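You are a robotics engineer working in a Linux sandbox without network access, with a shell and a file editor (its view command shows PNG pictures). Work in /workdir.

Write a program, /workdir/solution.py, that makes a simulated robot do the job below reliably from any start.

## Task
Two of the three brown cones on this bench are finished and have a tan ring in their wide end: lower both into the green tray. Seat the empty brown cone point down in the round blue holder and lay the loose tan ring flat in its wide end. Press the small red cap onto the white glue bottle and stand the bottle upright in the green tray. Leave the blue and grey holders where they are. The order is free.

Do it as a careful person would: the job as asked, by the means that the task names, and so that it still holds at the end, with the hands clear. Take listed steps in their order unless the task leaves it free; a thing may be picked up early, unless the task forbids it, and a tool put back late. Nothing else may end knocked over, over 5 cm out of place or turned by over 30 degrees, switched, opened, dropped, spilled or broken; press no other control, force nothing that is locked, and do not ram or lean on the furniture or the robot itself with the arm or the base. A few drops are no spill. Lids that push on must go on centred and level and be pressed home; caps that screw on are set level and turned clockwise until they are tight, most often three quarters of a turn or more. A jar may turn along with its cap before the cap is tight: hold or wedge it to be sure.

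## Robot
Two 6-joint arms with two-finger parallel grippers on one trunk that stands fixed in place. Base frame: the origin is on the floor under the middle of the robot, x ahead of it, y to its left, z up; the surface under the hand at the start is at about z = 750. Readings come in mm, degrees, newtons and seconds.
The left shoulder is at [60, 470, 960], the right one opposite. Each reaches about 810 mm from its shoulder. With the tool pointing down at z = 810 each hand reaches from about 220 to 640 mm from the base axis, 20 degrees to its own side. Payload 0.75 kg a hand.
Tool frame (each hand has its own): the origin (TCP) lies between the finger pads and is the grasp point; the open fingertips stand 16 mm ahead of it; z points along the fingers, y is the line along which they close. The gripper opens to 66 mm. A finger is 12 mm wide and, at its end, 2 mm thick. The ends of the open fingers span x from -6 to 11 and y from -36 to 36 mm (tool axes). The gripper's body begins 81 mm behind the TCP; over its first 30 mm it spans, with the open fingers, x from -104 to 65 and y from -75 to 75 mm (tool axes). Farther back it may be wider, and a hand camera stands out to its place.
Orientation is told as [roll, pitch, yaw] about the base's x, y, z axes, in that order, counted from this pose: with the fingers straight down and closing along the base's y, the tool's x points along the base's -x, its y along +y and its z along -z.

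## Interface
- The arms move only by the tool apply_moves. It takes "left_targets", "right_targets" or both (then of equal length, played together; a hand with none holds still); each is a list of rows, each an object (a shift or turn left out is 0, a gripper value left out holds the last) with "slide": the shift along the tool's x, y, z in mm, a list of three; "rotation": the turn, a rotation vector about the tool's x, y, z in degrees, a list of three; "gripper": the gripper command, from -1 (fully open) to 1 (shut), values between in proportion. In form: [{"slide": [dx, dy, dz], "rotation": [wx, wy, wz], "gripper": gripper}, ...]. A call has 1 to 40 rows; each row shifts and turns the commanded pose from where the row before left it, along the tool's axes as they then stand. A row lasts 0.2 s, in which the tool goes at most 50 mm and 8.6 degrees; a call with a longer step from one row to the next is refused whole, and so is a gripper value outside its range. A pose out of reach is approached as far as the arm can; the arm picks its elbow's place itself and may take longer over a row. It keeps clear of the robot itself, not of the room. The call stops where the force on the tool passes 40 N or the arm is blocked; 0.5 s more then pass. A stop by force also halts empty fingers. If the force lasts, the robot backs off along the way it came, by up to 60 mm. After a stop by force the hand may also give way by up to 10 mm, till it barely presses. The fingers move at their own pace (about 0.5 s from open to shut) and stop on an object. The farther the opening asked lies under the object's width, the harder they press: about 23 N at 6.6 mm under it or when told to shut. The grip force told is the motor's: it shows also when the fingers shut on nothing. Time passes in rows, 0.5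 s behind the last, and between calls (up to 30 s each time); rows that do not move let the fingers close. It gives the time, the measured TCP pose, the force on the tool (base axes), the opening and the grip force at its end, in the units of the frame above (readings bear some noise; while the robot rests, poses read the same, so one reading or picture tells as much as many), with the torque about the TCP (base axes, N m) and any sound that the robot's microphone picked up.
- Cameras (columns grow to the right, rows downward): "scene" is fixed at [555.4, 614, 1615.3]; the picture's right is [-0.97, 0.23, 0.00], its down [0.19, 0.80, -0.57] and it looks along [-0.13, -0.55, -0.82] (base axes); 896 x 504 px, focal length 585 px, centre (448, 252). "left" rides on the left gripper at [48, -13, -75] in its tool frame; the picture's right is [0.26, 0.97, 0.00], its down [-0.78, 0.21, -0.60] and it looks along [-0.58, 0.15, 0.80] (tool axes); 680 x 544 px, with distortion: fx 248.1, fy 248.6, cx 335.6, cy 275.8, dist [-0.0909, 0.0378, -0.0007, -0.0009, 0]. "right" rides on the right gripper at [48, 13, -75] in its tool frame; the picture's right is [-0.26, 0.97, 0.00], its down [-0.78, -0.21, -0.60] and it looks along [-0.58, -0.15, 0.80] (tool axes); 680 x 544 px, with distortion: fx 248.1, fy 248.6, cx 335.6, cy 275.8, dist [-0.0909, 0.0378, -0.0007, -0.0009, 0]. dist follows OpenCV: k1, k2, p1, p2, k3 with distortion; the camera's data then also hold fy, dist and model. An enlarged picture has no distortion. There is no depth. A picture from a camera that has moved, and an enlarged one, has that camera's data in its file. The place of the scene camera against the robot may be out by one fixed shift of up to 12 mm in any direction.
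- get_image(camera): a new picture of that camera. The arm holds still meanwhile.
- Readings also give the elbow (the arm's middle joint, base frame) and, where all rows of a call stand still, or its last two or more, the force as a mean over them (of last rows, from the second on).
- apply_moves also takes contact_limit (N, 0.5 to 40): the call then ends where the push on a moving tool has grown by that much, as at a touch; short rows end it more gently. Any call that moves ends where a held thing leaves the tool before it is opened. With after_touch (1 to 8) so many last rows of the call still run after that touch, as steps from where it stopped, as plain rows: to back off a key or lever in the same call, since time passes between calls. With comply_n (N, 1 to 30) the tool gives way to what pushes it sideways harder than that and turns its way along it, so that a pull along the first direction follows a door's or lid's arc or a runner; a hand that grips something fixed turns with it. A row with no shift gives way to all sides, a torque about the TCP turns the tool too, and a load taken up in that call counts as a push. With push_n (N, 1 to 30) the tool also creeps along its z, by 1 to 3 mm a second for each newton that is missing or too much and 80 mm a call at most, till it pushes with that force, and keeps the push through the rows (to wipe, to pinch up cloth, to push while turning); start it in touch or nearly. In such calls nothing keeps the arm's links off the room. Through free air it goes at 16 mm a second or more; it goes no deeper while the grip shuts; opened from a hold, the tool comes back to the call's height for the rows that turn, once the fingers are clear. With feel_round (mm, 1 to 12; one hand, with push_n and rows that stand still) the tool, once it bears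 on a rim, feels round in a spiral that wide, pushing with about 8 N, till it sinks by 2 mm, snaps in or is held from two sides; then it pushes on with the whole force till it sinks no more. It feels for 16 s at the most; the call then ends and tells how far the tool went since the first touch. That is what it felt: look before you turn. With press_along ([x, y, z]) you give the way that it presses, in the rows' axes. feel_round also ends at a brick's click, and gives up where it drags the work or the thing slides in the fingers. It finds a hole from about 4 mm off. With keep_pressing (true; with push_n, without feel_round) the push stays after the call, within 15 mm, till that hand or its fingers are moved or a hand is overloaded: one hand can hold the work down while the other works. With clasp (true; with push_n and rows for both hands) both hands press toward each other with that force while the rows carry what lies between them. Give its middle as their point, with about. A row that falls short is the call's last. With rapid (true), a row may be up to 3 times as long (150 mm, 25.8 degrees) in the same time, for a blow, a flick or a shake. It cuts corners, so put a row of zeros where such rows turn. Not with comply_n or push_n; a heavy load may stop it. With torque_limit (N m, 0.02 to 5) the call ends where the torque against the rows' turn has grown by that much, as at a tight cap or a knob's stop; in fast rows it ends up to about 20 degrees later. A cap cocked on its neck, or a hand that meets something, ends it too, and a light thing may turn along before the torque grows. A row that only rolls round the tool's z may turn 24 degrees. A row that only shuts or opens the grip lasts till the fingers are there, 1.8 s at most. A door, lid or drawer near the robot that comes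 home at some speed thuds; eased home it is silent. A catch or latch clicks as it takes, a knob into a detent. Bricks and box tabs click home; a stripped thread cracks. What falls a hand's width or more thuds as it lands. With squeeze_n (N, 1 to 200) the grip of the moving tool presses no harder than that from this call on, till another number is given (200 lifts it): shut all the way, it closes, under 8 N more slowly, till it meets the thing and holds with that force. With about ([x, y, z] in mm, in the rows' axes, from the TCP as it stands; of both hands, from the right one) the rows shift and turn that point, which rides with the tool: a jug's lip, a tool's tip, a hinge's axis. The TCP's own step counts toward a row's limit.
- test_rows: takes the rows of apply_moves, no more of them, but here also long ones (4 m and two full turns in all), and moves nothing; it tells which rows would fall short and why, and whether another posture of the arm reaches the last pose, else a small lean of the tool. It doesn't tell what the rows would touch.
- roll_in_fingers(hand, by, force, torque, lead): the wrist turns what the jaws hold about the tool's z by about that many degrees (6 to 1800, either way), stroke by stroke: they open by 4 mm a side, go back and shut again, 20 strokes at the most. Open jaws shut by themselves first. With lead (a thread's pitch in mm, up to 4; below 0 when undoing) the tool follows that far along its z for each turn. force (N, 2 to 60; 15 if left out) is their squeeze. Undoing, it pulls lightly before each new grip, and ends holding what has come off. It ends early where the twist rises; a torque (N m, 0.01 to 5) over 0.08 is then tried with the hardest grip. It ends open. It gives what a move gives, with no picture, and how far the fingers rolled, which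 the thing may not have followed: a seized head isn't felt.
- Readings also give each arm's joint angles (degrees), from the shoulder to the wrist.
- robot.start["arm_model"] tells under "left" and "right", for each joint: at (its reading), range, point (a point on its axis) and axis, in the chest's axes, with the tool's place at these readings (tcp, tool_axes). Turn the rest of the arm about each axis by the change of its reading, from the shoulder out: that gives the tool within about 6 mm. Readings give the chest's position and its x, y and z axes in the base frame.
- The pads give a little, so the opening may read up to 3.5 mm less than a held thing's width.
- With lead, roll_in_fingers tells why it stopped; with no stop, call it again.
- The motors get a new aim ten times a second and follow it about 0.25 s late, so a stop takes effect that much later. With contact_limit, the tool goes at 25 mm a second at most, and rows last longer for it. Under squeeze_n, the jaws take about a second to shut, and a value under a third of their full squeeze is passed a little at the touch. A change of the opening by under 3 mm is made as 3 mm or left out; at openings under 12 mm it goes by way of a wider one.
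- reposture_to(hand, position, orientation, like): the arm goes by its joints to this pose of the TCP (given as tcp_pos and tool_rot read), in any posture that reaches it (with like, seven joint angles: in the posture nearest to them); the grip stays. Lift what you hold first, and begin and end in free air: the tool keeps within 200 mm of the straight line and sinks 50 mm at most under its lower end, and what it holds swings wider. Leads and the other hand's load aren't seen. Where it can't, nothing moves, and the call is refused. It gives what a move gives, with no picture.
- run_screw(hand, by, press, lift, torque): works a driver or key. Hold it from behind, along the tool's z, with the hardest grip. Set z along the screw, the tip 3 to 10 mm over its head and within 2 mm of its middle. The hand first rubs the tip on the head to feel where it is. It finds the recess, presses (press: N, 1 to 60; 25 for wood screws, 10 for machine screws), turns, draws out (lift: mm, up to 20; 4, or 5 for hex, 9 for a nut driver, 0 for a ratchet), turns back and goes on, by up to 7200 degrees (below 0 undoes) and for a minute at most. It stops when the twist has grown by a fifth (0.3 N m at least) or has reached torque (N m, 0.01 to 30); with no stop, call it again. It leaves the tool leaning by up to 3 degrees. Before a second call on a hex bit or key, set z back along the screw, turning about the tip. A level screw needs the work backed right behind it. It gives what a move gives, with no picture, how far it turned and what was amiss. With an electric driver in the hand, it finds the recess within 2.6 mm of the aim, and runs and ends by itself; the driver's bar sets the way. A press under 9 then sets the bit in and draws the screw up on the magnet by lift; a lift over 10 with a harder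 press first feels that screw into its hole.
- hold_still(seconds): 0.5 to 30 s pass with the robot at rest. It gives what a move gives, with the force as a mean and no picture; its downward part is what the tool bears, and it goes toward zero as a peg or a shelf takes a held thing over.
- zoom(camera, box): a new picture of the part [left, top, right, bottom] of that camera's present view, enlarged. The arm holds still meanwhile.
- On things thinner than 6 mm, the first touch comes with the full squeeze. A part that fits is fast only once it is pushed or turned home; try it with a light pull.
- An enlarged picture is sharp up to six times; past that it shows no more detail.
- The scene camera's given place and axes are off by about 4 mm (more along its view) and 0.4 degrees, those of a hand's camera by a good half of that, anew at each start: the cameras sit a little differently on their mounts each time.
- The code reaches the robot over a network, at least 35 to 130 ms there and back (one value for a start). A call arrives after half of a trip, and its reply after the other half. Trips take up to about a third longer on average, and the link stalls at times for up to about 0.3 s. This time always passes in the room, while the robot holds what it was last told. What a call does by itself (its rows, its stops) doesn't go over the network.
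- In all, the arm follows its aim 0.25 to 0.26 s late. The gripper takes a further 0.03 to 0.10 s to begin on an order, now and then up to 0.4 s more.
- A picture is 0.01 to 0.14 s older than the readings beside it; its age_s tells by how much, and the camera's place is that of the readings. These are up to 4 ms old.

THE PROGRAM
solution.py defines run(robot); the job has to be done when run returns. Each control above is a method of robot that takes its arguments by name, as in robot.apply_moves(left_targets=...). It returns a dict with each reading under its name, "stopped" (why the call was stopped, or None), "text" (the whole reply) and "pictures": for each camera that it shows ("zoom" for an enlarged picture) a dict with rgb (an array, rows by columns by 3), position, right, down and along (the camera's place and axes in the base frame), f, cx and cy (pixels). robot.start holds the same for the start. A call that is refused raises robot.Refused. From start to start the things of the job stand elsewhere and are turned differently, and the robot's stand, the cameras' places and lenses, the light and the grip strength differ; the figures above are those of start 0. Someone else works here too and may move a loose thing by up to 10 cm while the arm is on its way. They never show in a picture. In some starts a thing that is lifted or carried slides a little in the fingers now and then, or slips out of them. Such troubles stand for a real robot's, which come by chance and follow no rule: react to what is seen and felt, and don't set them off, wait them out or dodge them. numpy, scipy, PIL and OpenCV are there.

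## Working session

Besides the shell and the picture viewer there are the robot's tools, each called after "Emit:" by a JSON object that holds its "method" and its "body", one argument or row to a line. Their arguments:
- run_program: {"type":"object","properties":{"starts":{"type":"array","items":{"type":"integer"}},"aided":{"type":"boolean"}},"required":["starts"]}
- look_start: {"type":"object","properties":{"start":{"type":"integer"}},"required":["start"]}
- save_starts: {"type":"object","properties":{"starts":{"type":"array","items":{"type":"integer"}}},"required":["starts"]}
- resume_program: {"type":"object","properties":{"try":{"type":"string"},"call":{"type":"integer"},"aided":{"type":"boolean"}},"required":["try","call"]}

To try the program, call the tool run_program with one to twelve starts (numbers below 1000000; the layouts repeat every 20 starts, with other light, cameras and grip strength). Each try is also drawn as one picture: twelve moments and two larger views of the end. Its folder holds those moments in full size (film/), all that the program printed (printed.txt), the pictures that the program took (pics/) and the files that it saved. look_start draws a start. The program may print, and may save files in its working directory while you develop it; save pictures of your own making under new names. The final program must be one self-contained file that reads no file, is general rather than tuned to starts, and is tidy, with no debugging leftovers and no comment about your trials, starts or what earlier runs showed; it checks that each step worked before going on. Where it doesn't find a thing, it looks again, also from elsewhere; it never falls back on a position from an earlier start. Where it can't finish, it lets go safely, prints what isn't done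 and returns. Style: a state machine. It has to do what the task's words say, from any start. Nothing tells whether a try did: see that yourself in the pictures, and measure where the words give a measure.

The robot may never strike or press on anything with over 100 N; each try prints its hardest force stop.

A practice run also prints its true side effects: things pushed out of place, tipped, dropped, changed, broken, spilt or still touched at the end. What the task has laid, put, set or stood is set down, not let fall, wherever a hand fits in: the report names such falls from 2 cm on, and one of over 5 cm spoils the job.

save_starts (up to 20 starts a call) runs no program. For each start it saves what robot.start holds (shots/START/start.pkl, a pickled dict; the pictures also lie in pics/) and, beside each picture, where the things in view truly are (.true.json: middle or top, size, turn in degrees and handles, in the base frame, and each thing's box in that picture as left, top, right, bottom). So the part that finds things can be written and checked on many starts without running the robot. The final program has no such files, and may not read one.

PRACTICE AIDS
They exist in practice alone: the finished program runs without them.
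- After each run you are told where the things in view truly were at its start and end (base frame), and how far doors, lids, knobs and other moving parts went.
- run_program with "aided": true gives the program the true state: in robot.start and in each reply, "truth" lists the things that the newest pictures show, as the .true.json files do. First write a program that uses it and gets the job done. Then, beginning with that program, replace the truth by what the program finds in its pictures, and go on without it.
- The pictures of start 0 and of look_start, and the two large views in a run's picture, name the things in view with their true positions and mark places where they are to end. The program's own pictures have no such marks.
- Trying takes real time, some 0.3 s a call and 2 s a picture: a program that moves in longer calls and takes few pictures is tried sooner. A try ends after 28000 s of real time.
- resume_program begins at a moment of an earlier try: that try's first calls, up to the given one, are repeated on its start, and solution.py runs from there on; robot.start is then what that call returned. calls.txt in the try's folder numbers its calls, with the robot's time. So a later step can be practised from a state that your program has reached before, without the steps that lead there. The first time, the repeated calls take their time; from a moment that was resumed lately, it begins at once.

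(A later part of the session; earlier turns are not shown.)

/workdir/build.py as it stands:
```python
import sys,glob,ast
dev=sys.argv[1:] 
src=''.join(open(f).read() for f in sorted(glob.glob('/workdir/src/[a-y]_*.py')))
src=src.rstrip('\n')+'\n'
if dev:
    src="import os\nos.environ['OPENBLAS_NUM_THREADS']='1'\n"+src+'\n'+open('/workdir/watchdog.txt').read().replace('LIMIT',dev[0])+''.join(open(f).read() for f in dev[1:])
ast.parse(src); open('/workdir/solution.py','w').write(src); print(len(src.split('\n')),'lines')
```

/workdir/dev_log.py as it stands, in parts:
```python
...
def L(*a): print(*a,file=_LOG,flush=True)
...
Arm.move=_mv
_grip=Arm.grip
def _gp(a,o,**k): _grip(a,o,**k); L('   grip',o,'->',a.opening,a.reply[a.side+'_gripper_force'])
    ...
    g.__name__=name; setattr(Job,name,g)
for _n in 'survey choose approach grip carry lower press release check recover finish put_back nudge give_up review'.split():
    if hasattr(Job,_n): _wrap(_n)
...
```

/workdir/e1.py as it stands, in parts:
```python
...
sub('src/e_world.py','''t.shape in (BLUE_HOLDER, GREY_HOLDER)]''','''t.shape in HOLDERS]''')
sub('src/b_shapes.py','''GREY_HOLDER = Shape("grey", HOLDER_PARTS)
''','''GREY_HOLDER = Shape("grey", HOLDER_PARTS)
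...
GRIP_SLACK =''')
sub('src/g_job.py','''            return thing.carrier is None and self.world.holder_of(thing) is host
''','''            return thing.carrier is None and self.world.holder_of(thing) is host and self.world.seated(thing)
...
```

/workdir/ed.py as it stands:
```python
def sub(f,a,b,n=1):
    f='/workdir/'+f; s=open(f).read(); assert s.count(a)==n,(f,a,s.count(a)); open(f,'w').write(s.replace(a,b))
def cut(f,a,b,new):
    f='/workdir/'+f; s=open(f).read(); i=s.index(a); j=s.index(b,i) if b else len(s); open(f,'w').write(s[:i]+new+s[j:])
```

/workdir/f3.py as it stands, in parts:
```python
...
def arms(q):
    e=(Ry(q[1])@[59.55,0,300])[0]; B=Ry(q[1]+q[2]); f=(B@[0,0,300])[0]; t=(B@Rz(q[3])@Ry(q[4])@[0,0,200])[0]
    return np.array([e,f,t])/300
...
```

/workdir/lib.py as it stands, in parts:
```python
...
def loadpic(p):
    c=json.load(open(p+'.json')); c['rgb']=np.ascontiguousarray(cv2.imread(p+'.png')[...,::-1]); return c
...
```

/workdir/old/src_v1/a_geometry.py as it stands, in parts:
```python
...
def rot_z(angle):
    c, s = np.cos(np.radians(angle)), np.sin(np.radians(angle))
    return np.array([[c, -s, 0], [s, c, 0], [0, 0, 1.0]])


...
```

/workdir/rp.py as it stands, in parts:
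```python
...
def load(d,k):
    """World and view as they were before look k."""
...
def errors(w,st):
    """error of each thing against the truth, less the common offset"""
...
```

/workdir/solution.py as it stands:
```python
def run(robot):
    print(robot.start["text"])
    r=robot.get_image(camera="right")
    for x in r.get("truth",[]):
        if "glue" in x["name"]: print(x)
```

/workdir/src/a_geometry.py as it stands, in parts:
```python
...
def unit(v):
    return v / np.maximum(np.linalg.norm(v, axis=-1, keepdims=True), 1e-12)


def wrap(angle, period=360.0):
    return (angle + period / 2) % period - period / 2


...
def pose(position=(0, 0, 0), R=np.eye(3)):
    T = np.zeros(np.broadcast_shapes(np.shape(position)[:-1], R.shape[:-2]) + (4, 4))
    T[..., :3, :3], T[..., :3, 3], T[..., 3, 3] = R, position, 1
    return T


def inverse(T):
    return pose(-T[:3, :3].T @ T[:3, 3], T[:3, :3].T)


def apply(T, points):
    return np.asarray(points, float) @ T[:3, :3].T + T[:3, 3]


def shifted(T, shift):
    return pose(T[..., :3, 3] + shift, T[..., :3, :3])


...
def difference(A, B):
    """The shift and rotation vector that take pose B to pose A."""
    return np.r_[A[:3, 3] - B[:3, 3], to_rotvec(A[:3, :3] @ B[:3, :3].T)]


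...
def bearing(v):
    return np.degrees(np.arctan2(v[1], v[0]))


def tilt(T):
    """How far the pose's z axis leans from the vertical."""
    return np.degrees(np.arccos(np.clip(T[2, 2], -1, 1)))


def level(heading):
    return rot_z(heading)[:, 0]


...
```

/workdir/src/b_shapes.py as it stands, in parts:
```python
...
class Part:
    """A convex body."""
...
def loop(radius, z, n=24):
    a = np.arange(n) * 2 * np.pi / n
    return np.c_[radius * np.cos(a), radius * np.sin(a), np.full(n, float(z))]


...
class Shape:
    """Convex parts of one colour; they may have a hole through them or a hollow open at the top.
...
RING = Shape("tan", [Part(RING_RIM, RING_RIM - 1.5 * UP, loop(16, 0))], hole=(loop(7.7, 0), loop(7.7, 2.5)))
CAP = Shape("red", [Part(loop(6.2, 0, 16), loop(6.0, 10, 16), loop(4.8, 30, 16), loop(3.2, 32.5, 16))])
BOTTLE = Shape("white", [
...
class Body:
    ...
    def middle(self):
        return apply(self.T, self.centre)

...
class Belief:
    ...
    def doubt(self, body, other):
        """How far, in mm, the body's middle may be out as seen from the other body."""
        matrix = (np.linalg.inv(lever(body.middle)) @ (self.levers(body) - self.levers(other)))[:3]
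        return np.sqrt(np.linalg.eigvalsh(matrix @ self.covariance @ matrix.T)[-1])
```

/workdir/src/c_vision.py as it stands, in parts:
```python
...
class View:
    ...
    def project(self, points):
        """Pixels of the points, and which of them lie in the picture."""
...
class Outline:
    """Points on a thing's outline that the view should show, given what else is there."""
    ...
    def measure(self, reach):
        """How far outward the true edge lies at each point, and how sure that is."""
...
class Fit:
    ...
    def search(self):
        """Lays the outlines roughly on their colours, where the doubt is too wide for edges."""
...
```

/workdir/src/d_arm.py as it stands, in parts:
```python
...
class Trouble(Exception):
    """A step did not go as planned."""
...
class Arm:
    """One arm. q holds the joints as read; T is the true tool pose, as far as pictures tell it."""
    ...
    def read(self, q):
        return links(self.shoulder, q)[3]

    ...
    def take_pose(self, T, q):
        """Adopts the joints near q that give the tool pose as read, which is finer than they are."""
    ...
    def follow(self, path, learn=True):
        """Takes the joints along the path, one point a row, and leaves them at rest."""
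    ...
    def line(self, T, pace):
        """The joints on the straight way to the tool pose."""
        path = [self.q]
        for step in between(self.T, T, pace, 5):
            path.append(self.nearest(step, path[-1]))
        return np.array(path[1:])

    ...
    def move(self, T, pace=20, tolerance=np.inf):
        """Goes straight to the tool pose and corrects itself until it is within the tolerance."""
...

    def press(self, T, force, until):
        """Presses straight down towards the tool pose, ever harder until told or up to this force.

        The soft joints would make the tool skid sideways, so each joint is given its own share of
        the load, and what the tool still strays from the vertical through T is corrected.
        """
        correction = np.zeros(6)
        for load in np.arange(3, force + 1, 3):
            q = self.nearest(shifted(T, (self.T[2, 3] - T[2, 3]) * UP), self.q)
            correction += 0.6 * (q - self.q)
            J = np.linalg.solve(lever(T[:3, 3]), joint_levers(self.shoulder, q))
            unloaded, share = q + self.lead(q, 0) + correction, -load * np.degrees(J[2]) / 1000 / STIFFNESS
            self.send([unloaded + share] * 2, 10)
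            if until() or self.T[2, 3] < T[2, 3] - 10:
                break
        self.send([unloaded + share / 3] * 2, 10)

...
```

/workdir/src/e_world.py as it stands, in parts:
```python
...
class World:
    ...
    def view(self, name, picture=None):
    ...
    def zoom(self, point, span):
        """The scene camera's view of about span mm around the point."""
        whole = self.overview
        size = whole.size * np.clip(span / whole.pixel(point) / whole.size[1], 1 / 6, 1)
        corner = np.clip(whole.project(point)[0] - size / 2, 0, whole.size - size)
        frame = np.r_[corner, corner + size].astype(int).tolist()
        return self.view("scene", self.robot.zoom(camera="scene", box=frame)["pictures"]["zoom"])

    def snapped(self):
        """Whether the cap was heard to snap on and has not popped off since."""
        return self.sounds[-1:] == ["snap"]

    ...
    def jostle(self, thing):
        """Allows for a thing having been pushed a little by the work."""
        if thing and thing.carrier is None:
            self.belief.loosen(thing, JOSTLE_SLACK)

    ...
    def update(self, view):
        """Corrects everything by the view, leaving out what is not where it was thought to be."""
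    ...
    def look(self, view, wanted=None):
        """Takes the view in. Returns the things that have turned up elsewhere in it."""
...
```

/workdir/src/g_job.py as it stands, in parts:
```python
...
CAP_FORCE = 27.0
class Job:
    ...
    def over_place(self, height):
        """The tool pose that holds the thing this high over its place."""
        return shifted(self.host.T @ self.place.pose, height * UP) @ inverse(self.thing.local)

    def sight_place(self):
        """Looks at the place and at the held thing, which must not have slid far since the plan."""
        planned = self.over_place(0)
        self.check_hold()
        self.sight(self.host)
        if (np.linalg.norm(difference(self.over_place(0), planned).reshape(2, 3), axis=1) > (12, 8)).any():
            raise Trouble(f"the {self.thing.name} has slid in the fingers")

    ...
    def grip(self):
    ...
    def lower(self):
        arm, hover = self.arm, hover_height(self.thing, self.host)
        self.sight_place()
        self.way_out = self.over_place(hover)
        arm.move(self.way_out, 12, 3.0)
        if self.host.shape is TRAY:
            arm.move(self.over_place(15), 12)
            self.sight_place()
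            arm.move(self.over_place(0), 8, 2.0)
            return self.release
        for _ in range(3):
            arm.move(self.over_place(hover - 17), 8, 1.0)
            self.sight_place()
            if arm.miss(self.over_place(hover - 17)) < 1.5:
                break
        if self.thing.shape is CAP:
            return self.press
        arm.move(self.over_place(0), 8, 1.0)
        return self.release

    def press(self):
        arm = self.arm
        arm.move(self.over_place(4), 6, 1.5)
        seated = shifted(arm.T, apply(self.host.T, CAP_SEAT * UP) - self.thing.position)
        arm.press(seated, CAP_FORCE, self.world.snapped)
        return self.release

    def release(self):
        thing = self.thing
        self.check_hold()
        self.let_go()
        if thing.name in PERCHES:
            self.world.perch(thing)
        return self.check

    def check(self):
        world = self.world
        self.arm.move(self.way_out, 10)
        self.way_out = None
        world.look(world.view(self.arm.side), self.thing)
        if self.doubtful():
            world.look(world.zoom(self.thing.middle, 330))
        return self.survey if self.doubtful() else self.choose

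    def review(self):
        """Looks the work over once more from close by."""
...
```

```bash
cd /workdir; python build.py 2400 dev_log.py >/dev/null; cat > t17.py <<'E'
from rp import *
import re
np.set_printoptions(precision=1,suppress=True,linewidth=200)
rows=[]
for d in sorted(sum((glob.glob('/workdir/runs/'+p) for p in sys.argv[1].split(',')),[])):
    txt=open(d+'/log.txt').read()
    m=re.search(r'== press cap',txt)
    if not m: continue
    ks=[int(x) for x in re.findall(r' look (\d+) ',txt[:m.start()])]
    g=re.search(r'== grip cap',txt); kg=[int(x) for x in re.findall(r' look (\d+) ',txt[:g.start()])][-1]
    out=[]
    for k in (kg,ks[-1]):
        w,v,st=load(d,k); w.look(v,w.things['bottle'] if k>kg else w.things['cap'])
        tr={x['name']:x for x in st['truth']}
        if 'glue bottle' not in tr or 'glue bottle cap' not in tr: out+= [np.nan]*4; continue
        cap,b=w.things['cap'],w.things['bottle']
        e=(cap.middle-tr['glue bottle cap']['centre'])-(b.middle-tr['glue bottle']['centre'])
        los=unit((cap.middle-v.camera.position)*[1,1,0])
        out+=[e@los,e@np.cross(UP,los),e[2],w.belief.doubt(cap,b)]
    mv=re.search(r'move .* calls (\d+)\.\.(\d+) miss ([\d.]+)',txt[m.start():])
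    print(d[-11:],np.array(out),'press calls',int(mv[2])-int(mv[1])+1,mv[3],'q %.2f %.2f'%(cap.quality,b.quality)); rows.append(out)
print(np.nanmean(rows,0),np.nanstd(rows,0))
E
timeout 550 python t17.py '013*,014*,015*'
```

```text
/013_start0 [ 0.6  0.3 -0.5  5.7 -2.1 -0.3  1.4  2.5] press calls 5 2.1 q 0.96 0.52
/013_start3 [-0.6  1.2 -0.8  5.5 -1.6 -1.  -2.3  2.7] press calls 3 1.2 q 0.85 0.86
/013_start4 [ 0.9  1.1 -0.6  4.4  0.8  0.5  1.   2.7] press calls 1 0.7 q 0.89 0.43
/013_start6 [-0.2 -0.5 -0.7  2.  -0.6  0.2  1.2  2.7] press calls 1 1.4 q 0.83 0.45
/013_start7 [ 0.1 -0.2 -0.6  2.1 -0.1 -0.5  0.4  2.6] press calls 2 0.7 q 0.90 0.68
/013_start8 [ 0.2 -0.8 -0.6  3.9 -0.7 -0.9  0.6  2.8] press calls 1 1.2 q 0.82 0.57
014_start10 [ 0.2  0.5 -0.6  4.6 -0.3 -0.2  0.2  2.6] press calls 1 0.6 q 0.96 0.56
014_start11 [-0.1 -0.1 -0.4  3.9 -1.2  0.2  0.   2.5] press calls 4 1.1 q 0.97 0.58
014_start12 [ 0.3 -0.5 -0.7  1.8 -0.7  0.6  1.4  2.8] press calls 1 0.7 q 0.95 0.57
014_start13 [-0.6  0.8 -0.7 10.  -0.7 -0.  -0.6  2.7] press calls 1 1.1 q 0.83 0.33
014_start14 [ 0.7  0.  -0.7  1.3 -0.6  0.2 -0.4  2.5] press calls 2 0.9 q 0.95 0.74
014_start15 [ 0.2 -0.2 -0.5  2.  -0.8 -0.2  1.3  2.6] press calls 1 1.2 q 0.94 0.63
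014_start16 [-0.  -0.3 -0.5  1.9 -1.9 -0.4  1.1  2.6] press calls 1 1.1 q 0.88 0.61
014_start17 [ 0.1  0.  -0.6  5.8 -1.2  0.5  0.6  2.5] press calls 1 1.0 q 0.93 0.54
014_start18 [-0.6  0.1 -0.8  1.8 -3.1  0.2  0.6  2.7] press calls 1 0.7 q 0.93 0.46
014_start19 [-0.2  0.4 -0.5  2.5 -1.2 -0.9 -0.2  2.6] press calls 4 1.2 q 0.84 0.49
/014_start5 [ 0.6 -0.  -0.5  1.7 -0.8  0.4  1.1  2.7] press calls 4 1.0 q 0.83 0.59
/014_start9 [-0.2 -0.4 -0.6  3.2 -2.  -0.4  0.9  2.8] press calls 1 0.3 q 0.93 0.56
015_start20 [ 0.8  0.1 -0.6  8.5 -2.2 -0.2  0.9  2.5] press calls 2 1.4 q 0.94 0.51
015_start21 [-0.3 -0.3 -0.3  3.  -1.8 -0.1  0.6  2.5] press calls 3 0.4 q 0.90 0.54
015_start22 [-0.1 -0.5 -0.4  2.2 -0.8 -0.4  0.5  2.7] press calls 2 1.4 q 0.85 0.56
015_start23 [-0.   0.3 -0.6  5.7 -0.7 -0.2  1.1  2.6] press calls 4 1.1 q 0.87 0.69
015_start24 [ 0.4 -0.2 -0.4  2.5 -0.8  0.2  0.6  2.5] press calls 1 1.4 q 0.94 0.42
015_start25 [ 0.8  0.4 -0.5  1.5 -1.4  0.  -0.1  2.6] press calls 3 1.0 q 0.92 0.53
015_start26 [-0.3  0.3 -0.7  1.9 -0.5  0.1  0.6  2.7] press calls 1 0.8 q 0.94 0.55
015_start27 [ 0.2  0.3 -0.4  2.1 -1.7 -0.6  0.9  2.5] press calls 1 0.9 q 0.90 0.81
015_start28 [-0.1  0.2 -0.3  2.8 -1.3  0.3  0.4  2.6] press calls 2 1.0 q 0.84 0.31
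015_start29 [-0.4 -0.4 -0.6  4.  -1.4 -0.1  0.7  2.7] press calls 2 1.4 q 0.87 0.50
015_start38 [ 0.7 -0.4 -0.5  1.9 -1.3  0.5  1.1  2.5] press calls 2 1.4 q 0.97 0.60
015_start39 [ 0.1 -0.3 -0.5  3.1 -0.6  0.  -0.4  2.6] press calls 1 1.4 q 0.95 0.52
[ 0.1  0.  -0.6  3.4 -1.1 -0.1  0.5  2.6] [0.4 0.5 0.1 2.1 0.7 0.4 0.8 0.1]
```

```bash
cd /workdir; cat > t18.py <<'E'
from rp import *
import re
np.set_printoptions(precision=2,suppress=True,linewidth=200)
P=[];crops=[]
for d in sorted(sum((glob.glob('/workdir/runs/'+p) for p in sys.argv[1].split(',')),[])):
    txt=open(d+'/log.txt').read()
    m=re.search(r'== press cap',txt)
    if not m: continue
    ks=[int(x) for x in re.findall(r' look (\d+) ',txt[:m.start()])]
    g=re.search(r'== grip cap',txt); kg=[int(x) for x in re.findall(r' look (\d+) ',txt[:g.start()])][-1]
    for k in (kg-1,kg,ks[-1]):
        w,v,st=load(d,k); w.look(v,w.things['bottle'] if k>kg else w.things['cap']); cap=w.things['cap']
        o=Outline(v,cap,list(w.things.values())+v.blinds); off,ww=o.measure(4)
        loc=apply(inverse(cap.T),o.points); eye=apply(inverse(cap.T),v.camera.position); toward=unit(eye*[1,1,0])
        P+=[(k>kg,l[2],l@toward/np.linalg.norm(l[:2]),f/p) for l,f,p,x in zip(loc,off,o.pixels_per_mm,ww) if x>0.5]
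        if len(crops)<12 and k>=kg:
            c=v.project(cap.middle)[0].astype(int); im=cv2.resize(v.rgb[c[1]-55:c[1]+65,c[0]-35:c[0]+35],None,fx=4,fy=4,interpolation=cv2.INTER_CUBIC)
            im=(255*(im/255.)**0.6).astype(np.uint8)
            for uv in o.uv: cv2.circle(im,tuple(((uv-c+[35,55]+0.5)*4-0.5).round().astype(int)),1,(0,255,0),-1)
            crops.append(im)
P=np.array(P)
for held in (0,1):
    print('held',held)
    for lo,hi in ((-1,0.05),(0.05,3),(3,7),(7,12),(12,18),(18,24),(24,29.9),(29.9,30.1),(30.1,32.4),(32.4,33)):
        s=(P[:,0]==held)&(P[:,1]>lo)&(P[:,1]<=hi)
        if s.sum()>3: print(lo,hi,s.sum(),'%.2f %.2f'%(np.median(P[s,3]),P[s,3].std()))
cv2.imwrite('pics/m.png',np.vstack([np.hstack(crops[:6]),np.hstack(crops[6:])])[...,::-1])
E
timeout 550 python t18.py '014*,015*'
```

```text
held 0
-1 0.05 805 0.25 0.25
0.05 3 255 -0.07 0.15
3 7 341 -0.02 0.15
7 12 443 0.07 0.18
12 18 513 0.10 0.20
18 24 513 0.06 0.19
24 29.9 505 0.01 0.17
29.9 30.1 327 0.24 0.29
30.1 32.4 230 0.40 0.28
32.4 33 218 0.19 0.28
held 1
-1 0.05 445 -0.03 0.19
0.05 3 142 -0.19 0.20
3 7 182 -0.10 0.18
7 12 165 -0.05 0.20
12 18 140 0.26 0.43
18 24 155 0.20 0.27
24 29.9 135 0.03 0.28
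29.9 30.1 76 -0.01 0.28
30.1 32.4 44 0.09 0.22
32.4 33 19 -0.11 0.18
```

View /workdir/pics/m.png

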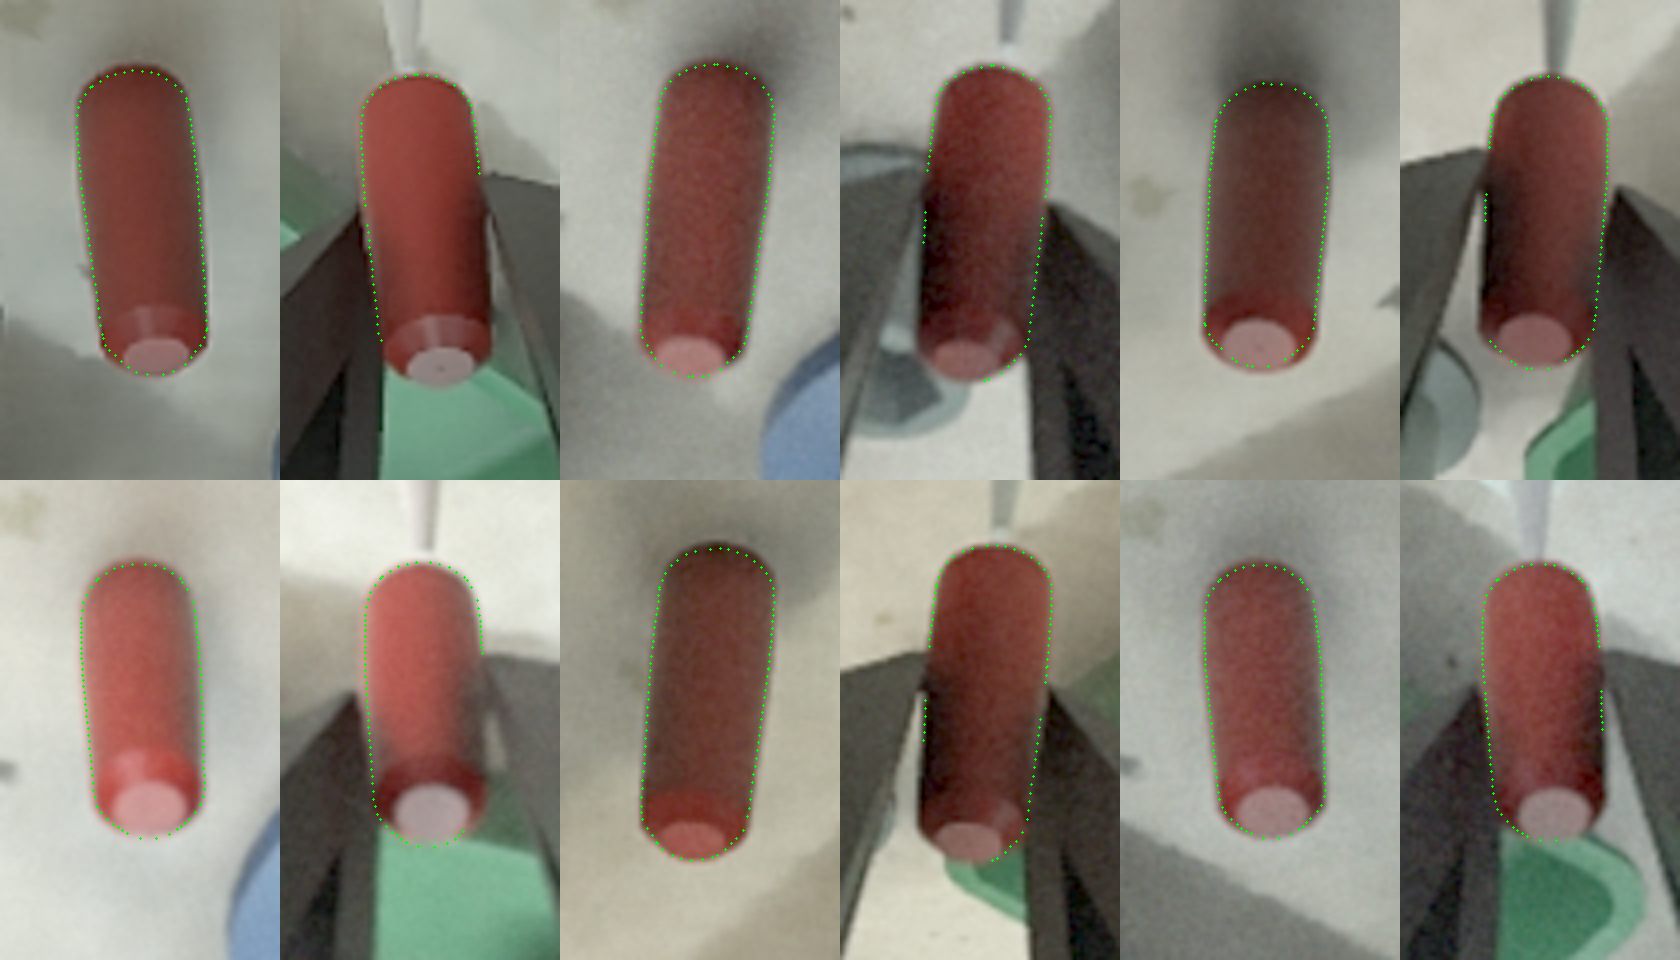

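```bash
cd /workdir; cat >> rp.py <<'E'
def advance(w,d,k):
    """The view of look k, with the arms moved on but the belief kept."""
    st=pickle.load(open(f'{d}/s{k:03d}.pkl','rb'))
    for h,a in w.arms.items():
        x=st['arms'][h]; a.take_pose(a.read(x['q']),x['q']); a.opening=x['opening']
    pic=dict(st['meta']); pic['rgb']=np.ascontiguousarray(cv2.imread(f'{d}/s{k:03d}.png')[...,::-1])
    return w.view(st['cam'],pic),st
E
cat > t19.py <<'E'
from rp import *
import re,solution_core_hook
E
head -12 lib.py; python - <<'E'
from ed import *
sub('src/b_shapes.py','Part(loop(6.2, 0, 16), loop(6.0, 10, 16), loop(4.8, 30, 16), loop(3.2, 32.5, 16))','Part(loop(6.15, 0), loop(6.0, 12), loop(4.8, 31.2), loop(3.1, 33.5))')
E
cat > t19.py <<'E'
from rp import *
import re
np.set_printoptions(precision=1,suppress=True,linewidth=200)
rows=[]
for d in sorted(sum((glob.glob('/workdir/runs/'+p) for p in sys.argv[1].split(',')),[])):
    txt=open(d+'/log.txt').read()
    m=re.search(r'== press cap',txt)
    if not m: continue
    ks=[int(x) for x in re.findall(r' look (\d+) ',txt[:m.start()])]
    g=list(re.finditer(r'== grip cap',txt[:m.start()]))[-1]; kg=[int(x) for x in re.findall(r' look (\d+) ',txt[:g.start()])][-1]
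    out=[]
    w,v,st=load(d,kg+1)
    for k in range(kg+1,ks[-1]+1):
        if k>kg+1: v,st=advance(w,d,k)
        w.look(v,w.things['bottle'])
    tr={x['name']:x for x in st['truth']}
    cap,b=w.things['cap'],w.things['bottle']
    e=(cap.middle-tr['glue bottle cap']['centre'])-(b.middle-tr['glue bottle']['centre'])
    los=unit((cap.middle-v.camera.position)*[1,1,0])
    out+=[e@los,e@np.cross(UP,los),e[2],w.belief.doubt(cap,b),tilt(cap.T)-tr['glue bottle cap']['tilt']]
    if len(sys.argv)>2: print(d[-11:],np.array(out),'q %.2f %.2f'%(cap.quality,b.quality))
    rows.append(out)
print(np.nanmean(rows,0),np.nanstd(rows,0),np.abs(rows).max(0))
E
timeout 550 python t18.py '014*,015*' | head -12; timeout 300 python t19.py '013*,014*,015*'
```

```text
import os
os.environ['OPENBLAS_NUM_THREADS']='1'; os.environ['OMP_NUM_THREADS']='1'
import glob,json,pickle,time,sys
for _f in sorted(glob.glob('/workdir/src/[a-y]_*.py')):
    exec(compile(open(_f).read(),_f,'exec'))
np.set_printoptions(precision=2,suppress=True,linewidth=190)
def loadpic(p):
    c=json.load(open(p+'.json')); c['rgb']=np.ascontiguousarray(cv2.imread(p+'.png')[...,::-1]); return c
def draw(view,things,others=(),s=1):
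    im=cv2.resize((255*(view.rgb/255.)**0.7).astype(np.uint8),None,fx=s,fy=s,interpolation=cv2.INTER_CUBIC)
    for t in things:
        o=Outline(view,t,list(things)+list(others)+view.blinds)
held 0
-1 0.05 788 0.14 0.19
0.05 3 249 -0.06 0.13
3 7 340 -0.03 0.13
7 12 464 0.00 0.18
12 18 521 -0.02 0.21
18 24 513 -0.04 0.20
24 29.9 502 -0.07 0.17
29.9 30.1 17 -0.01 0.14
30.1 32.4 580 -0.03 0.22
32.4 33 50 -0.07 0.23
held 1
[-0.9 -0.   0.5  2.6  0.1] [0.7 0.4 0.6 0.1 1. ] [3.  1.1 1.6 2.8 2.5]
```

```bash
cd /workdir; cat > t19.py <<'E'
from rp import *
import re,lib
np.set_printoptions(precision=1,suppress=True,linewidth=200)
def trial(verbose=False):
  rows=[]
  for d in sorted(sum((glob.glob('/workdir/runs/'+p) for p in '013*,014*,015*'.split(',')),[])):
    txt=open(d+'/log.txt').read()
    m=re.search(r'== press cap',txt)
    if not m: continue
    ks=[int(x) for x in re.findall(r' look (\d+) ',txt[:m.start()])]
    g=list(re.finditer(r'== grip cap',txt[:m.start()]))[-1]; kg=[int(x) for x in re.findall(r' look (\d+) ',txt[:g.start()])][-1]
    out=[]
    w,v,st=load(d,kg+1); cap,b=w.things['cap'],w.things['bottle']; c0=apply(cap.local,cap.centre)
    for k in range(kg+1,ks[-1]+1):
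        if k>kg+1: v,st=advance(w,d,k)
        w.look(v,w.things['bottle'])
        if k==kg+1: out+=list(apply(cap.local,cap.centre)-c0)[::2]
    out+=list(apply(cap.local,cap.centre)-c0)[::2]
    tr={x['name']:x for x in st['truth']}
    e=(cap.middle-tr['glue bottle cap']['centre'])-(b.middle-tr['glue bottle']['centre'])
    los=unit((cap.middle-v.camera.position)*[1,1,0]); E=errors(w,st)
    out+=[E['cap']@los,E['bottle']@los,e@los,e@np.cross(UP,los),e[2],w.belief.doubt(cap,b),tilt(cap.T)-tr['glue bottle cap']['tilt'],cap.T[:3,2]@los*57]
    if verbose: print(d[-11:],np.array(out),'q %.2f %.2f'%(cap.quality,b.quality))
    rows.append(out)
  print(np.nanmean(rows,0),np.nanstd(rows,0),np.abs(rows).max(0),sep='\n')
if __name__=='__main__': trial(True)
E
timeout 300 python t19.py
```

```text
/013_start0 [-0.4 -0.1  0.1 -0.6 -3.  -1.1 -1.9 -0.3  1.   2.5  1.2 -2.1] q 0.96 0.52
/013_start3 [ 0.3 -0.6  0.7 -1.  -0.9 -0.  -0.9 -1.1  1.6  2.6 -0.5  7.4] q 0.98 0.86
/013_start4 [ 0.2 -0.6  0.1 -0.5  0.4 -0.5  0.8  0.5  0.7  2.7 -1.  -1. ] q 0.89 0.43
/013_start6 [ 1.2 -0.   1.2 -0.3 -1.4 -0.9 -0.5  0.3  1.   2.7 -0.  -0.9] q 0.84 0.45
/013_start7 [ 0.9 -0.5  1.2 -1.  -0.2  0.  -0.2 -0.5  0.7  2.6 -0.3 -1.6] q 0.90 0.68
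/013_start8 [ 0.5 -0.4  0.4 -0.4 -0.2  0.9 -1.1 -0.7  0.8  2.8 -0.9 -1. ] q 0.85 0.57
014_start10 [ 0.6 -0.1  0.9  0.4 -0.6 -0.4 -0.2 -0.1  0.5  2.7 -1.8 -0.1] q 0.96 0.57
014_start11 [-0.3  0.   0.1 -0.4 -1.1 -0.1 -1.   0.2 -0.2  2.5  1.1 -2.1] q 0.97 0.59
014_start12 [ 0.6 -0.3  1.  -0.9 -0.4  0.2 -0.6  0.5  1.2  2.7  0.4 -1.4] q 0.96 0.58
014_start13 [ 0.1  0.3 -0.4  1.2 -0.4  0.3 -0.7  0.2 -0.4  2.7 -1.5 -1.5] q 0.84 0.32
014_start14 [ 0.9  0.1  1.1 -0.5 -0.8 -0.3 -0.5  0.2 -0.5  2.5  0.8 -1.7] q 0.94 0.74
014_start15 [ 0.6  0.2  1.  -0.4 -0.9 -0.2 -0.7 -0.1  1.4  2.6  1.5 -1.4] q 0.92 0.64
014_start16 [-0.2  0.4 -0.1  0.2 -2.  -0.4 -1.6 -0.3  1.   2.6  1.1 -1.9] q 0.88 0.58
014_start17 [ 0.4  0.   0.8 -0.5 -1.3 -0.5 -0.8  0.5  0.3  2.5  0.6 -1.6] q 0.92 0.54
014_start18 [ 0.5  0.2  0.4 -1.2 -2.5  0.5 -3.   0.2  1.2  2.7 -0.3  0.4] q 0.94 0.45
014_start19 [ 0.6 -0.1  0.7  0.1 -0.6  0.4 -1.  -0.7  0.3  2.7 -1.1  0.8] q 0.81 0.50
/014_start5 [ 0.4 -0.1  0.5 -0.4 -1.  -0.6 -0.4  0.4  0.6  2.7 -0.9 -2.1] q 0.86 0.59
/014_start9 [ 0.7  0.2  0.6  0.2 -2.2 -0.5 -1.8 -0.5  1.4  2.7  0.4 -1.4] q 0.92 0.55
015_start20 [-0.5 -0.1 -0.  -0.6 -2.1 -0.2 -1.9 -0.2  0.6  2.5  2.5 -2.5] q 0.95 0.51
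015_start21 [ 0.1 -0.3  0.6 -0.9 -1.5  0.  -1.5 -0.   0.1  2.5  0.7 -1.7] q 0.92 0.54
015_start22 [-0.5 -0.2 -0.5 -0.4 -0.2  0.3 -0.5 -0.4  0.2  2.7 -0.4  0.5] q 0.85 0.56
015_start23 [-0.2 -0.4  0.3 -1.1 -0.1  0.4 -0.5 -0.2  0.6  2.6  1.1 -2.1] q 0.88 0.69
015_start24 [ 0.2  0.   0.2  0.  -0.6  0.  -0.7  0.3  0.3  2.6  0.1 -1.1] q 0.96 0.42
015_start25 [ 0.7  0.4  1.2  0.4 -1.1  0.  -1.1  0.1 -0.4  2.5 -1.  -0.3] q 0.94 0.53
015_start26 [ 0.4 -0.3  0.2 -0.1  0.   0.5 -0.4  0.2  0.5  2.7 -1.5 -0.5] q 0.95 0.55
015_start27 [ 0.8 -0.3  1.2 -1.3 -1.6  0.  -1.6 -0.6  0.4  2.5  0.8 -1.8] q 0.89 0.81
015_start28 [-0.3 -0.1 -0.3 -0.6 -1.1  0.  -1.2  0.3  0.2  2.6  0.7 -0.7] q 0.83 0.31
015_start29 [ 0.4 -0.   0.2  0.5 -1.   0.3 -1.3 -0.1  0.4  2.6 -0.  -2. ] q 0.88 0.49
015_start38 [ 0.4 -0.7  0.7 -0.9 -1.6 -0.5 -1.1  0.5  0.9  2.5  0.1 -1.1] q 0.98 0.60
015_start39 [ 0.3 -0.4  0.4 -0.5 -0.5  0.  -0.6  0.1 -0.4  2.6 -0.3 -1.7] q 0.96 0.51
[ 0.3 -0.1  0.5 -0.4 -1.  -0.1 -0.9 -0.   0.5  2.6  0.1 -0.9]
[0.4 0.3 0.5 0.6 0.8 0.4 0.7 0.4 0.6 0.1 1.  1.7]
[1.2 0.7 1.2 1.3 3.  1.1 3.  1.1 1.6 2.8 2.5 7.4]
```

```bash
cd /workdir; cat > t20.py <<'E'
from rp import *
import re
out=[]
for d in sorted(sum((glob.glob('/workdir/runs/'+p) for p in '013*,014*,015*'.split(',')),[])):
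    txt=open(d+'/log.txt').read()
    m=re.search(r'== press cap',txt)
    if not m: continue
    k=[int(x) for x in re.findall(r' look (\d+) ',txt[:m.start()])][-1]
    w,v,st=load(d,k); pic=loadpic(d+'/pics/000_scene'); s=w.view('scene',pic)
    r=[]
    for n in ('cap','bottle'):
        o=Outline(s,w.things[n],list(w.things.values())+s.blinds); r.append(o.count/o.total)
    a=w.things['cap'].middle
    out.append('%s %s %.1f %.1f ang %d'%(d[-7:],st['cam'],*r,np.degrees(np.arccos(unit(a-v.camera.position)@unit(a-s.camera.position)))))
print('\n'.join(out))
E
timeout 300 python t20.py
```

```text
_start0 right 0.5 1.0 ang 85
_start3 right 0.3 1.0 ang 59
_start4 right 0.4 1.0 ang 69
_start6 right 0.0 1.0 ang 53
_start7 right 0.0 0.8 ang 56
_start8 right 0.3 1.0 ang 33
start10 right 0.7 1.0 ang 83
start11 left 0.7 1.0 ang 88
start12 left 0.5 1.0 ang 39
start13 right 0.3 1.0 ang 62
start14 left 0.1 1.0 ang 32
start15 right 0.7 1.0 ang 79
start16 right 0.7 1.0 ang 76
start17 right 0.7 1.0 ang 84
start18 right 0.2 1.0 ang 73
start19 right 0.5 1.0 ang 84
_start5 right 0.0 0.9 ang 25
_start9 right 0.4 0.7 ang 75
start20 right 0.6 1.0 ang 92
start21 right 0.0 1.0 ang 43
start22 right 0.0 0.9 ang 73
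start23 right 0.5 1.0 ang 95
start24 right 0.3 1.0 ang 60
start25 right 0.6 1.0 ang 83
start26 right 0.6 1.0 ang 86
start27 right 0.5 0.9 ang 90
start28 right 0.5 1.0 ang 78
start29 right 0.0 0.9 ang 49
start38 right 0.5 1.0 ang 86
start39 right 0.2 1.0 ang 48
```

```bash
cd /workdir; cat > t21.py <<'E'
import sys,lib,t19
from lib import *
v=sys.argv[1]
if 'h' in v:
    S=Shape("red",[Part(loop(6.25,0),loop(6.0,12),loop(4.8,31.6),loop(3.1,34.0))]); vars(CAP).update(vars(S))
if 'c' in v: lib.CREEP_SLACK[:]=[0.5,0.2,1.0,0.5,1.5,0.5]
print(v); t19.trial()
E
for v in h c hc; do timeout 300 python t21.py $v > /tmp/o$v & done; wait; cat /tmp/oh /tmp/oc /tmp/ohc; nproc
```

```text
h
[ 0.3  0.1  0.5 -0.  -0.9 -0.1 -0.8 -0.   0.4  2.6  0.6 -1.7]
[0.4 0.3 0.5 0.5 0.8 0.4 0.7 0.4 0.6 0.1 1.3 1.8]
[1.2 0.6 1.3 1.6 2.9 1.1 2.9 1.1 1.5 2.8 3.7 6.7]
c
[ 0.2 -0.   0.3 -0.1 -0.8 -0.1 -0.7 -0.   0.3  1.9 -0.1 -0.7]
[0.4 0.2 0.4 0.3 0.7 0.4 0.7 0.4 0.5 0.1 0.7 1.8]
[1.  0.4 1.1 0.6 2.6 1.1 2.8 1.1 1.4 2.  1.9 7.9]
hc
[ 0.3  0.1  0.3  0.1 -0.8 -0.1 -0.7 -0.   0.3  1.9  0.5 -1.4]
[0.4 0.2 0.4 0.3 0.7 0.4 0.7 0.4 0.5 0.1 1.  1.9]
[1.  0.5 1.1 0.9 2.5 1.1 2.7 1.1 1.4 2.  3.1 7.2]
2
```

```bash
cd /workdir; python - <<'E'
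from ed import *
sub('src/d_arm.py','''    def press(self, T, force, until):''','''    def probe(self, T):
        """Goes gently down to the tool pose without insisting. Returns how far above it the tool stays."""
        self.follow(self.line(T, 4), learn=False)
        return self.T[2, 3] - T[2, 3]

    def press(self, T, force, until):''')
sub('src/g_job.py','''        if self.thing.shape is CAP:
            return self.press
        arm.move(self.over_place(0), 8, 1.0)
        return self.release

    def press(self):
        arm = self.arm
        arm.move(self.over_place(4), 6, 1.5)
        seated = shifted(arm.T, apply(self.host.T, CAP_SEAT * UP) - self.thing.position)
        arm.press(seated, CAP_FORCE, self.world.snapped)
        return self.release
''','''        if self.thing.shape is CAP:
            return self.thread
        arm.move(self.over_place(0), 8, 1.0)
        return self.release

    def thread(self):
        """Feels the cap over the nozzle's tip, varying the aim in depth, which the camera judges least well."""
        arm, tip = self.arm, BOTTLE.height - CAP_SEAT
        for beyond in (-0.5, -2.0, 1.0):
            self.world.look(self.world.zoom(apply(self.host.T, CAP_SEAT * UP), 180))
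            offset = beyond * unit((self.thing.position - arm.camera.position) * [1, 1, 0])
            arm.move(shifted(self.over_place(tip + 6), offset), 8, 1.0)
            if arm.probe(shifted(self.over_place(tip - 10), offset)) < 5.5:
                return self.press
            arm.move(self.over_place(tip + 9), 6)
            self.world.jostle(self.host)
            self.sight_place()
        raise Trouble("the cap does not go over the nozzle")

    def press(self):
        arm = self.arm
        if arm.probe(self.over_place(4)) > 12:
            raise Trouble("the cap sticks on the nozzle")
        arm.move(self.over_place(4), 6, 1.5)
        seated = shifted(arm.T, apply(self.host.T, CAP_SEAT * UP) - self.thing.position)
        arm.press(seated, CAP_FORCE, self.world.snapped)
        if not self.world.snapped() and arm.T[2, 3] < seated[2, 3] - 8:
            raise Trouble("the bottle is not under the cap")
        return self.release
''')
sub('dev_log.py',"'survey choose approach grip carry lower press","'survey choose approach grip carry lower thread press")
sub('dev_log.py','''_grip=Arm.grip''','''_probe=Arm.probe
def _pb(a,T):
    r=_probe(a,T); L('   probe call %d short %.1f'%(a.robot.n,r),difference(a.T,T),'F',np.array(a.reply[a.side+'_force'])); return r
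Arm.probe=_pb
_grip=Arm.grip''')
E
grep -h -A3 "== press" runs/01[345]_*/log.txt | grep "move" | cut -c1-140 | head -30
```

```text
   move [392.9  -7.5 863.5] calls 56..60 miss 2.1 [ 0.5  1.   1.6  0.2 -0.2  0. ] F [4.4 6.4 1.4]
   !! 62 apply_moves None heard: snap snap
   move [ 402.6 -215.3  865.8] calls 88..90 miss 1.2 [-0.9 -0.  -0.8 -0.3  0.2 -0.1] F [-2.5 -1.1 -2.7]
   move [ 406.7 -315.2  863.7] calls 77..77 miss 0.7 [-0.2  0.5 -0.4 -0.1  0.1 -0. ] F [ 5.4  3.6 -0.3]
   move [ 378.  -113.7  864.2] calls 80..80 miss 1.4 [-0.9 -1.   0.  -0.2  0.  -0. ] F [-3.3 -2.9 -1.7]
   move [ 423.3 -161.8  863.6] calls 86..87 miss 0.7 [-0.4  0.3  0.5  0.1  0.1  0.2] F [ 6.9  6.1 -0.4]
   move [397.7 -81.2 863.5] calls 90..90 miss 1.2 [ 1.   0.6 -0.  -0.  -0.1  0. ] F [ 4.2  4.6 -2. ]
   move [346.  -69.1 864.2] calls 86..86 miss 0.6 [-0.4 -0.3 -0.2 -0.2  0.2 -0.1] F [ 3.3  4.3 -1. ]
   move [328.5 -62.  863.5] calls 90..93 miss 1.1 [-0.5  0.5 -0.8  0.   0.   0.3] F [-3.1  5.8 -2.5]
   move [340.   -1.1 862.4] calls 97..97 miss 0.7 [-0.1  0.5  0.2  0.3  0.   0. ] F [-8.  14.9 -2.4]
   move [ 424.  -237.3  866.5] calls 84..84 miss 1.1 [ 0.9 -0.1 -0.6 -0.1  0.1  0.1] F [ 2.9  3.1 -0.3]
   move [333.1  22.4 864. ] calls 92..93 miss 0.9 [ 0.6  0.4 -0.4  0.1 -0.2  0.1] F [-2.8  5.6 -2.4]
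   move [391.8 -62.9 863.7] calls 93..93 miss 1.2 [-0.1 -1.2  0.3 -0.1  0.1  0. ] F [-2.6 -1.8 -0.6]
   move [ 404.4 -197.6  864. ] calls 76..76 miss 1.1 [ 0.5 -0.4  0.8  0.1 -0.3 -0.2] F [-5.3 -6.4 -2. ]
   move [359.7 -62.8 864.8] calls 78..78 miss 1.0 [ 0.3  0.5  0.7  0.  -0.1 -0. ] F [ 7.1  6.6 -0.5]
   move [ 376.9 -122.   863.6] calls 78..78 miss 0.7 [ 0.4 -0.5  0.1 -0.2  0.1 -0. ] F [ 2.2  0.5 -2.3]
   move [381.8 -56.6 864.1] calls 140..143 miss 1.2 [-0.7 -0.7  0.4 -0.   0.1  0.3] F [1.  2.6 0.1]
   move [ 422.6 -129.9  863.7] calls 88..91 miss 1.0 [-0.7  0.5  0.4  0.   0.1  0.2] F [-5.6 -4.4 -2.8]
   move [369.7 -26.  865.8] calls 52..52 miss 0.3 [ 0.1 -0.  -0.2  0.2  0.   0.2] F [ 0.3  0.3 -1.8]
   move [398.7  -0.7 863.3] calls 54..55 miss 1.4 [ 0.4 -0.2  1.2  0.  -0.1 -0.1] F [3.2 5.4 1. ]
   !! 57 apply_moves None heard: snap snap
   !! 82 apply_moves None heard: thud thud
   move [336.1 -41.8 863.5] calls 81..83 miss 0.4 [-0.4  0.  -0.1  0.1  0.   0. ] F [4.5 9.1 0.3]
   move [412.6 -75.7 864.5] calls 86..87 miss 1.4 [ 1.2  0.5  0.   0.2 -0.1  0.2] F [6.7 7.6 0.6]
   !! 89 apply_moves None heard: snap snap
   move [ 400.9 -216.3  862.4] calls 89..92 miss 1.1 [ 0.   1.   0.1  0.1 -0.1 -0.2] F [6.5 5.3 0.9]
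   move [ 401.  -319.4  865. ] calls 89..89 miss 1.4 [-0.9  0.3 -1.1 -0.1  0.1  0.1] F [ 1.2  0.7 -4.3]
   move [ 425.2 -127.4  865.5] calls 100..102 miss 1.0 [ 0.3 -0.9 -0.1 -0.1  0.  -0.1] F [-4.4 -3.7 -2.6]
   move [ 386.  -120.2  865.1] calls 88..88 miss 0.8 [ 0.2 -0.8  0.1  0.1 -0.2 -0.1] F [-2.7 -3.5 -1.8]
   move [ 422.8 -151.1  862.5] calls 78..78 miss 0.9 [-0.4  0.1 -0.8  0.  -0.1 -0.1] F [ 3.   0.5 -1.6]
```

```bash
cd /workdir; cat > dev_fault.py <<'E'


import os
_START=int(re.search(r'start(\d+)',os.getcwd())[1])
# start number -> (thing, when); tens digit picks the case
_CASES={0:('cap','aim'),1:('cap','lift'),2:('ring','lift'),3:('ring','hover'),4:('first cone','mid'),5:('empty cone','mid'),6:('bottle','lift'),7:('bottle','hover'),8:('empty cone','askew'),9:('ring','off'),10:('cap','hover'),11:('empty cone','lift'),12:('cap','mid'),13:('ring','mid'),14:('bottle','mid'),15:('empty cone','hover')}
_CASE=_CASES.get((_START-1000)//20) if _START>=1000 else None
_DONE=[]
def _drop(job):
    _DONE.append(1); L('FAULT',_CASE); job.arm.grip(KINDS[job.thing.name].opening); job.arm.grip(0); raise Trouble('stopped: slipped (injected)')
def _due(job,when): return _CASE==(job.thing.name,when) and not _DONE
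def _inject(name,before):
    f=getattr(Job,name)
    def g(self): before(self); return f(self)
    g.__name__=name; setattr(Job,name,g)
def _carry(job):
    if _due(job,'lift'): _drop(job)
    if _due(job,'mid'):
        a=job.arm; spots=[job.thing.middle*[1,1,0]+r*level(h) for r in (70,100,130) for h in range(0,360,30)]
        spots=[s for s in spots if s[0]>370]
        cloud=np.vstack([apply(t.T,t.shape.cloud) for t in job.things.values() if job.thing not in (t,t.carrier)])
        s=max(spots,key=lambda s:min(np.linalg.norm(cloud[:,:2]-s[:2],axis=1).min(),90)-0.05*np.linalg.norm(s[:2]-job.thing.middle[:2]))
        if job.thing.shape is not CONE: a.move(shifted(a.T,70*UP))
        a.move(shifted(a.T,(s-job.thing.middle)*[1,1,0]))
        if job.thing.shape is not CONE: a.move(shifted(a.T,-50*UP))
        _drop(job)
def _lower(job):
    if _due(job,'hover'): _drop(job)
    if _due(job,'askew'): _DONE.append(1); job.place=job.place._replace(pose=shifted(job.place.pose,7*UP)@pose(R=rot_z(30-wrap(bearing(job.place.pose[:3,0]),60))))
    if _due(job,'off'): _DONE.append(1); job.place=job.place._replace(pose=shifted(job.place.pose,np.array([9,7,8])))
_inject('carry',_carry); _inject('lower',_lower)
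if _CASE==('cap','aim'):
    _pb0=Arm.probe
    def _pb1(a,T):
        if not _DONE:
            _DONE.append(1); L('FAULT aim'); d=4.5*unit((a.held.position-a.camera.position)*[1,1,0])@rot_z(90*(_START%4))
            a.move(shifted(a.T,d),8,1.0); T=shifted(T,d)
        return _pb0(a,T)
    Arm.probe=_pb1
if _CASE:
    _first={'cap':['cap'],'bottle':['cap','bottle'],'ring':['first cone','empty cone','ring'],'empty cone':['first cone','empty cone'],'first cone':['first cone']}[_CASE[0]]
    _choose=Job.choose
    def _ch(self):
        for n in STEPS:
            if n not in _first: self.attempts[n]=99
        return _choose(self)
    _ch.__name__='choose'; Job.choose=_ch
E
cat build.py; python build.py 2400 dev_log.py dev_fault.py; timeout 400 python d2.py 19 0 | tail -3; cat ck.py lg.py
```

```text
import sys,glob,ast
dev=sys.argv[1:] 
src=''.join(open(f).read() for f in sorted(glob.glob('/workdir/src/[a-y]_*.py')))
src=src.rstrip('\n')+'\n'
if dev:
    src="import os\nos.environ['OPENBLAS_NUM_THREADS']='1'\n"+src+'\n'+open('/workdir/watchdog.txt').read().replace('LIMIT',dev[0])+''.join(open(f).read() for f in dev[1:])
ast.parse(src); open('/workdir/solution.py','w').write(src); print(len(src.split('\n')),'lines')
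2008 lines
  scene 2.4|tr 1.0 0.98 0.9*|bl 1.0 0.69 0.7*|gr 0.9 0.73 0.7*|fi 0.7 0.99 0.9*|se 1.0 1.00 0.9*|em 0.7 0.91 0.9*|ri 1.0 0.76 0.8*|bo 1.0 0.74 0.7*
  left  1.7|tr 0.7 0.89 1.8|bl 0.4 0.98 1.5|gr 0.1 0.00 0.7|fi 1.0 0.95 1.8|se 1.0 0.88 1.8|em 0.0 0.00 0.9|ri 0.0 0.00 0.8|bo 0.7 0.54 1.3
  right 0.7|tr 0.7 0.92 2.7|bl 0.4 1.00 2.3|gr 0.6 0.81 1.5|fi 0.0 0.00 1.8|se 1.0 0.85 2.6|em 0.8 0.90 1.8|ri 0.0 0.00 0.8|bo 1.0 0.46 1.7
"""judge runs from the last truth in the logs is not possible unaided; print digest of troubles per start"""
import sys,glob,re
for d in sorted(glob.glob('/workdir/runs/'+sys.argv[1]+'_*'),key=lambda d:int(d.split('start')[1])):
    try: L=open(d+'/log.txt').read().split('\n')
    except OSError: continue
    ev=[]; state=''
    for n,l in enumerate(L,1):
        if l.startswith('=='): state=' '.join(l.split(' call')[0].split()[1:])
        if l.startswith('TROUBLE'): ev.append('%d T[%s] %s'%(n,state,l[8:60]))
        elif 'SLIDE' in l:
            v=[float(x) for x in re.findall(r'-?\d+\.?\d*',l)]
            if sum(x*x for x in v[:3])>36: ev.append('%d slide[%s] %s'%(n,state,v))
        elif ' find ' in l and 'True' in l and n>12: ev.append('%d re[%s] %s'%(n,state,re.sub(r'True \S+','',l.strip()[5:]).replace('  ',' ')))
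        elif 'pop' in l: ev.append('%d POP'%n)
        elif ' move ' in l and float(re.search(r'miss (\S+)',l).group(1))>4.5: ev.append('%d miss[%s] %s'%(n,state,l[l.index('calls'):][:60]))
    print(d.split('_')[-1],'looks',len(glob.glob(d+'/s*.pkl')))
    for e in ev[:14]: print('    ',e)
import sys,glob,re
d=glob.glob(f'/workdir/runs/{int(sys.argv[1]):03d}_start{sys.argv[2]}')[0]
ls=open(d+'/log.txt').read().split('\n')
if len(sys.argv)==3:
    for k,l in enumerate(ls):
        if re.match(r'(== (survey|approach|put_back|finish|give_up|nudge)|TROUBLE|  SLIDE|   !!|  find .* True)',l) and k>11: print(k,l[:170])
else:
    for k in range(int(sys.argv[3]),min(len(ls),int(sys.argv[4]))):
        l=ls[k]
        if len(sys.argv)>5 and re.match(sys.argv[5],l): continue
        print(k,re.sub(r' +',' ',l)[:230])
```

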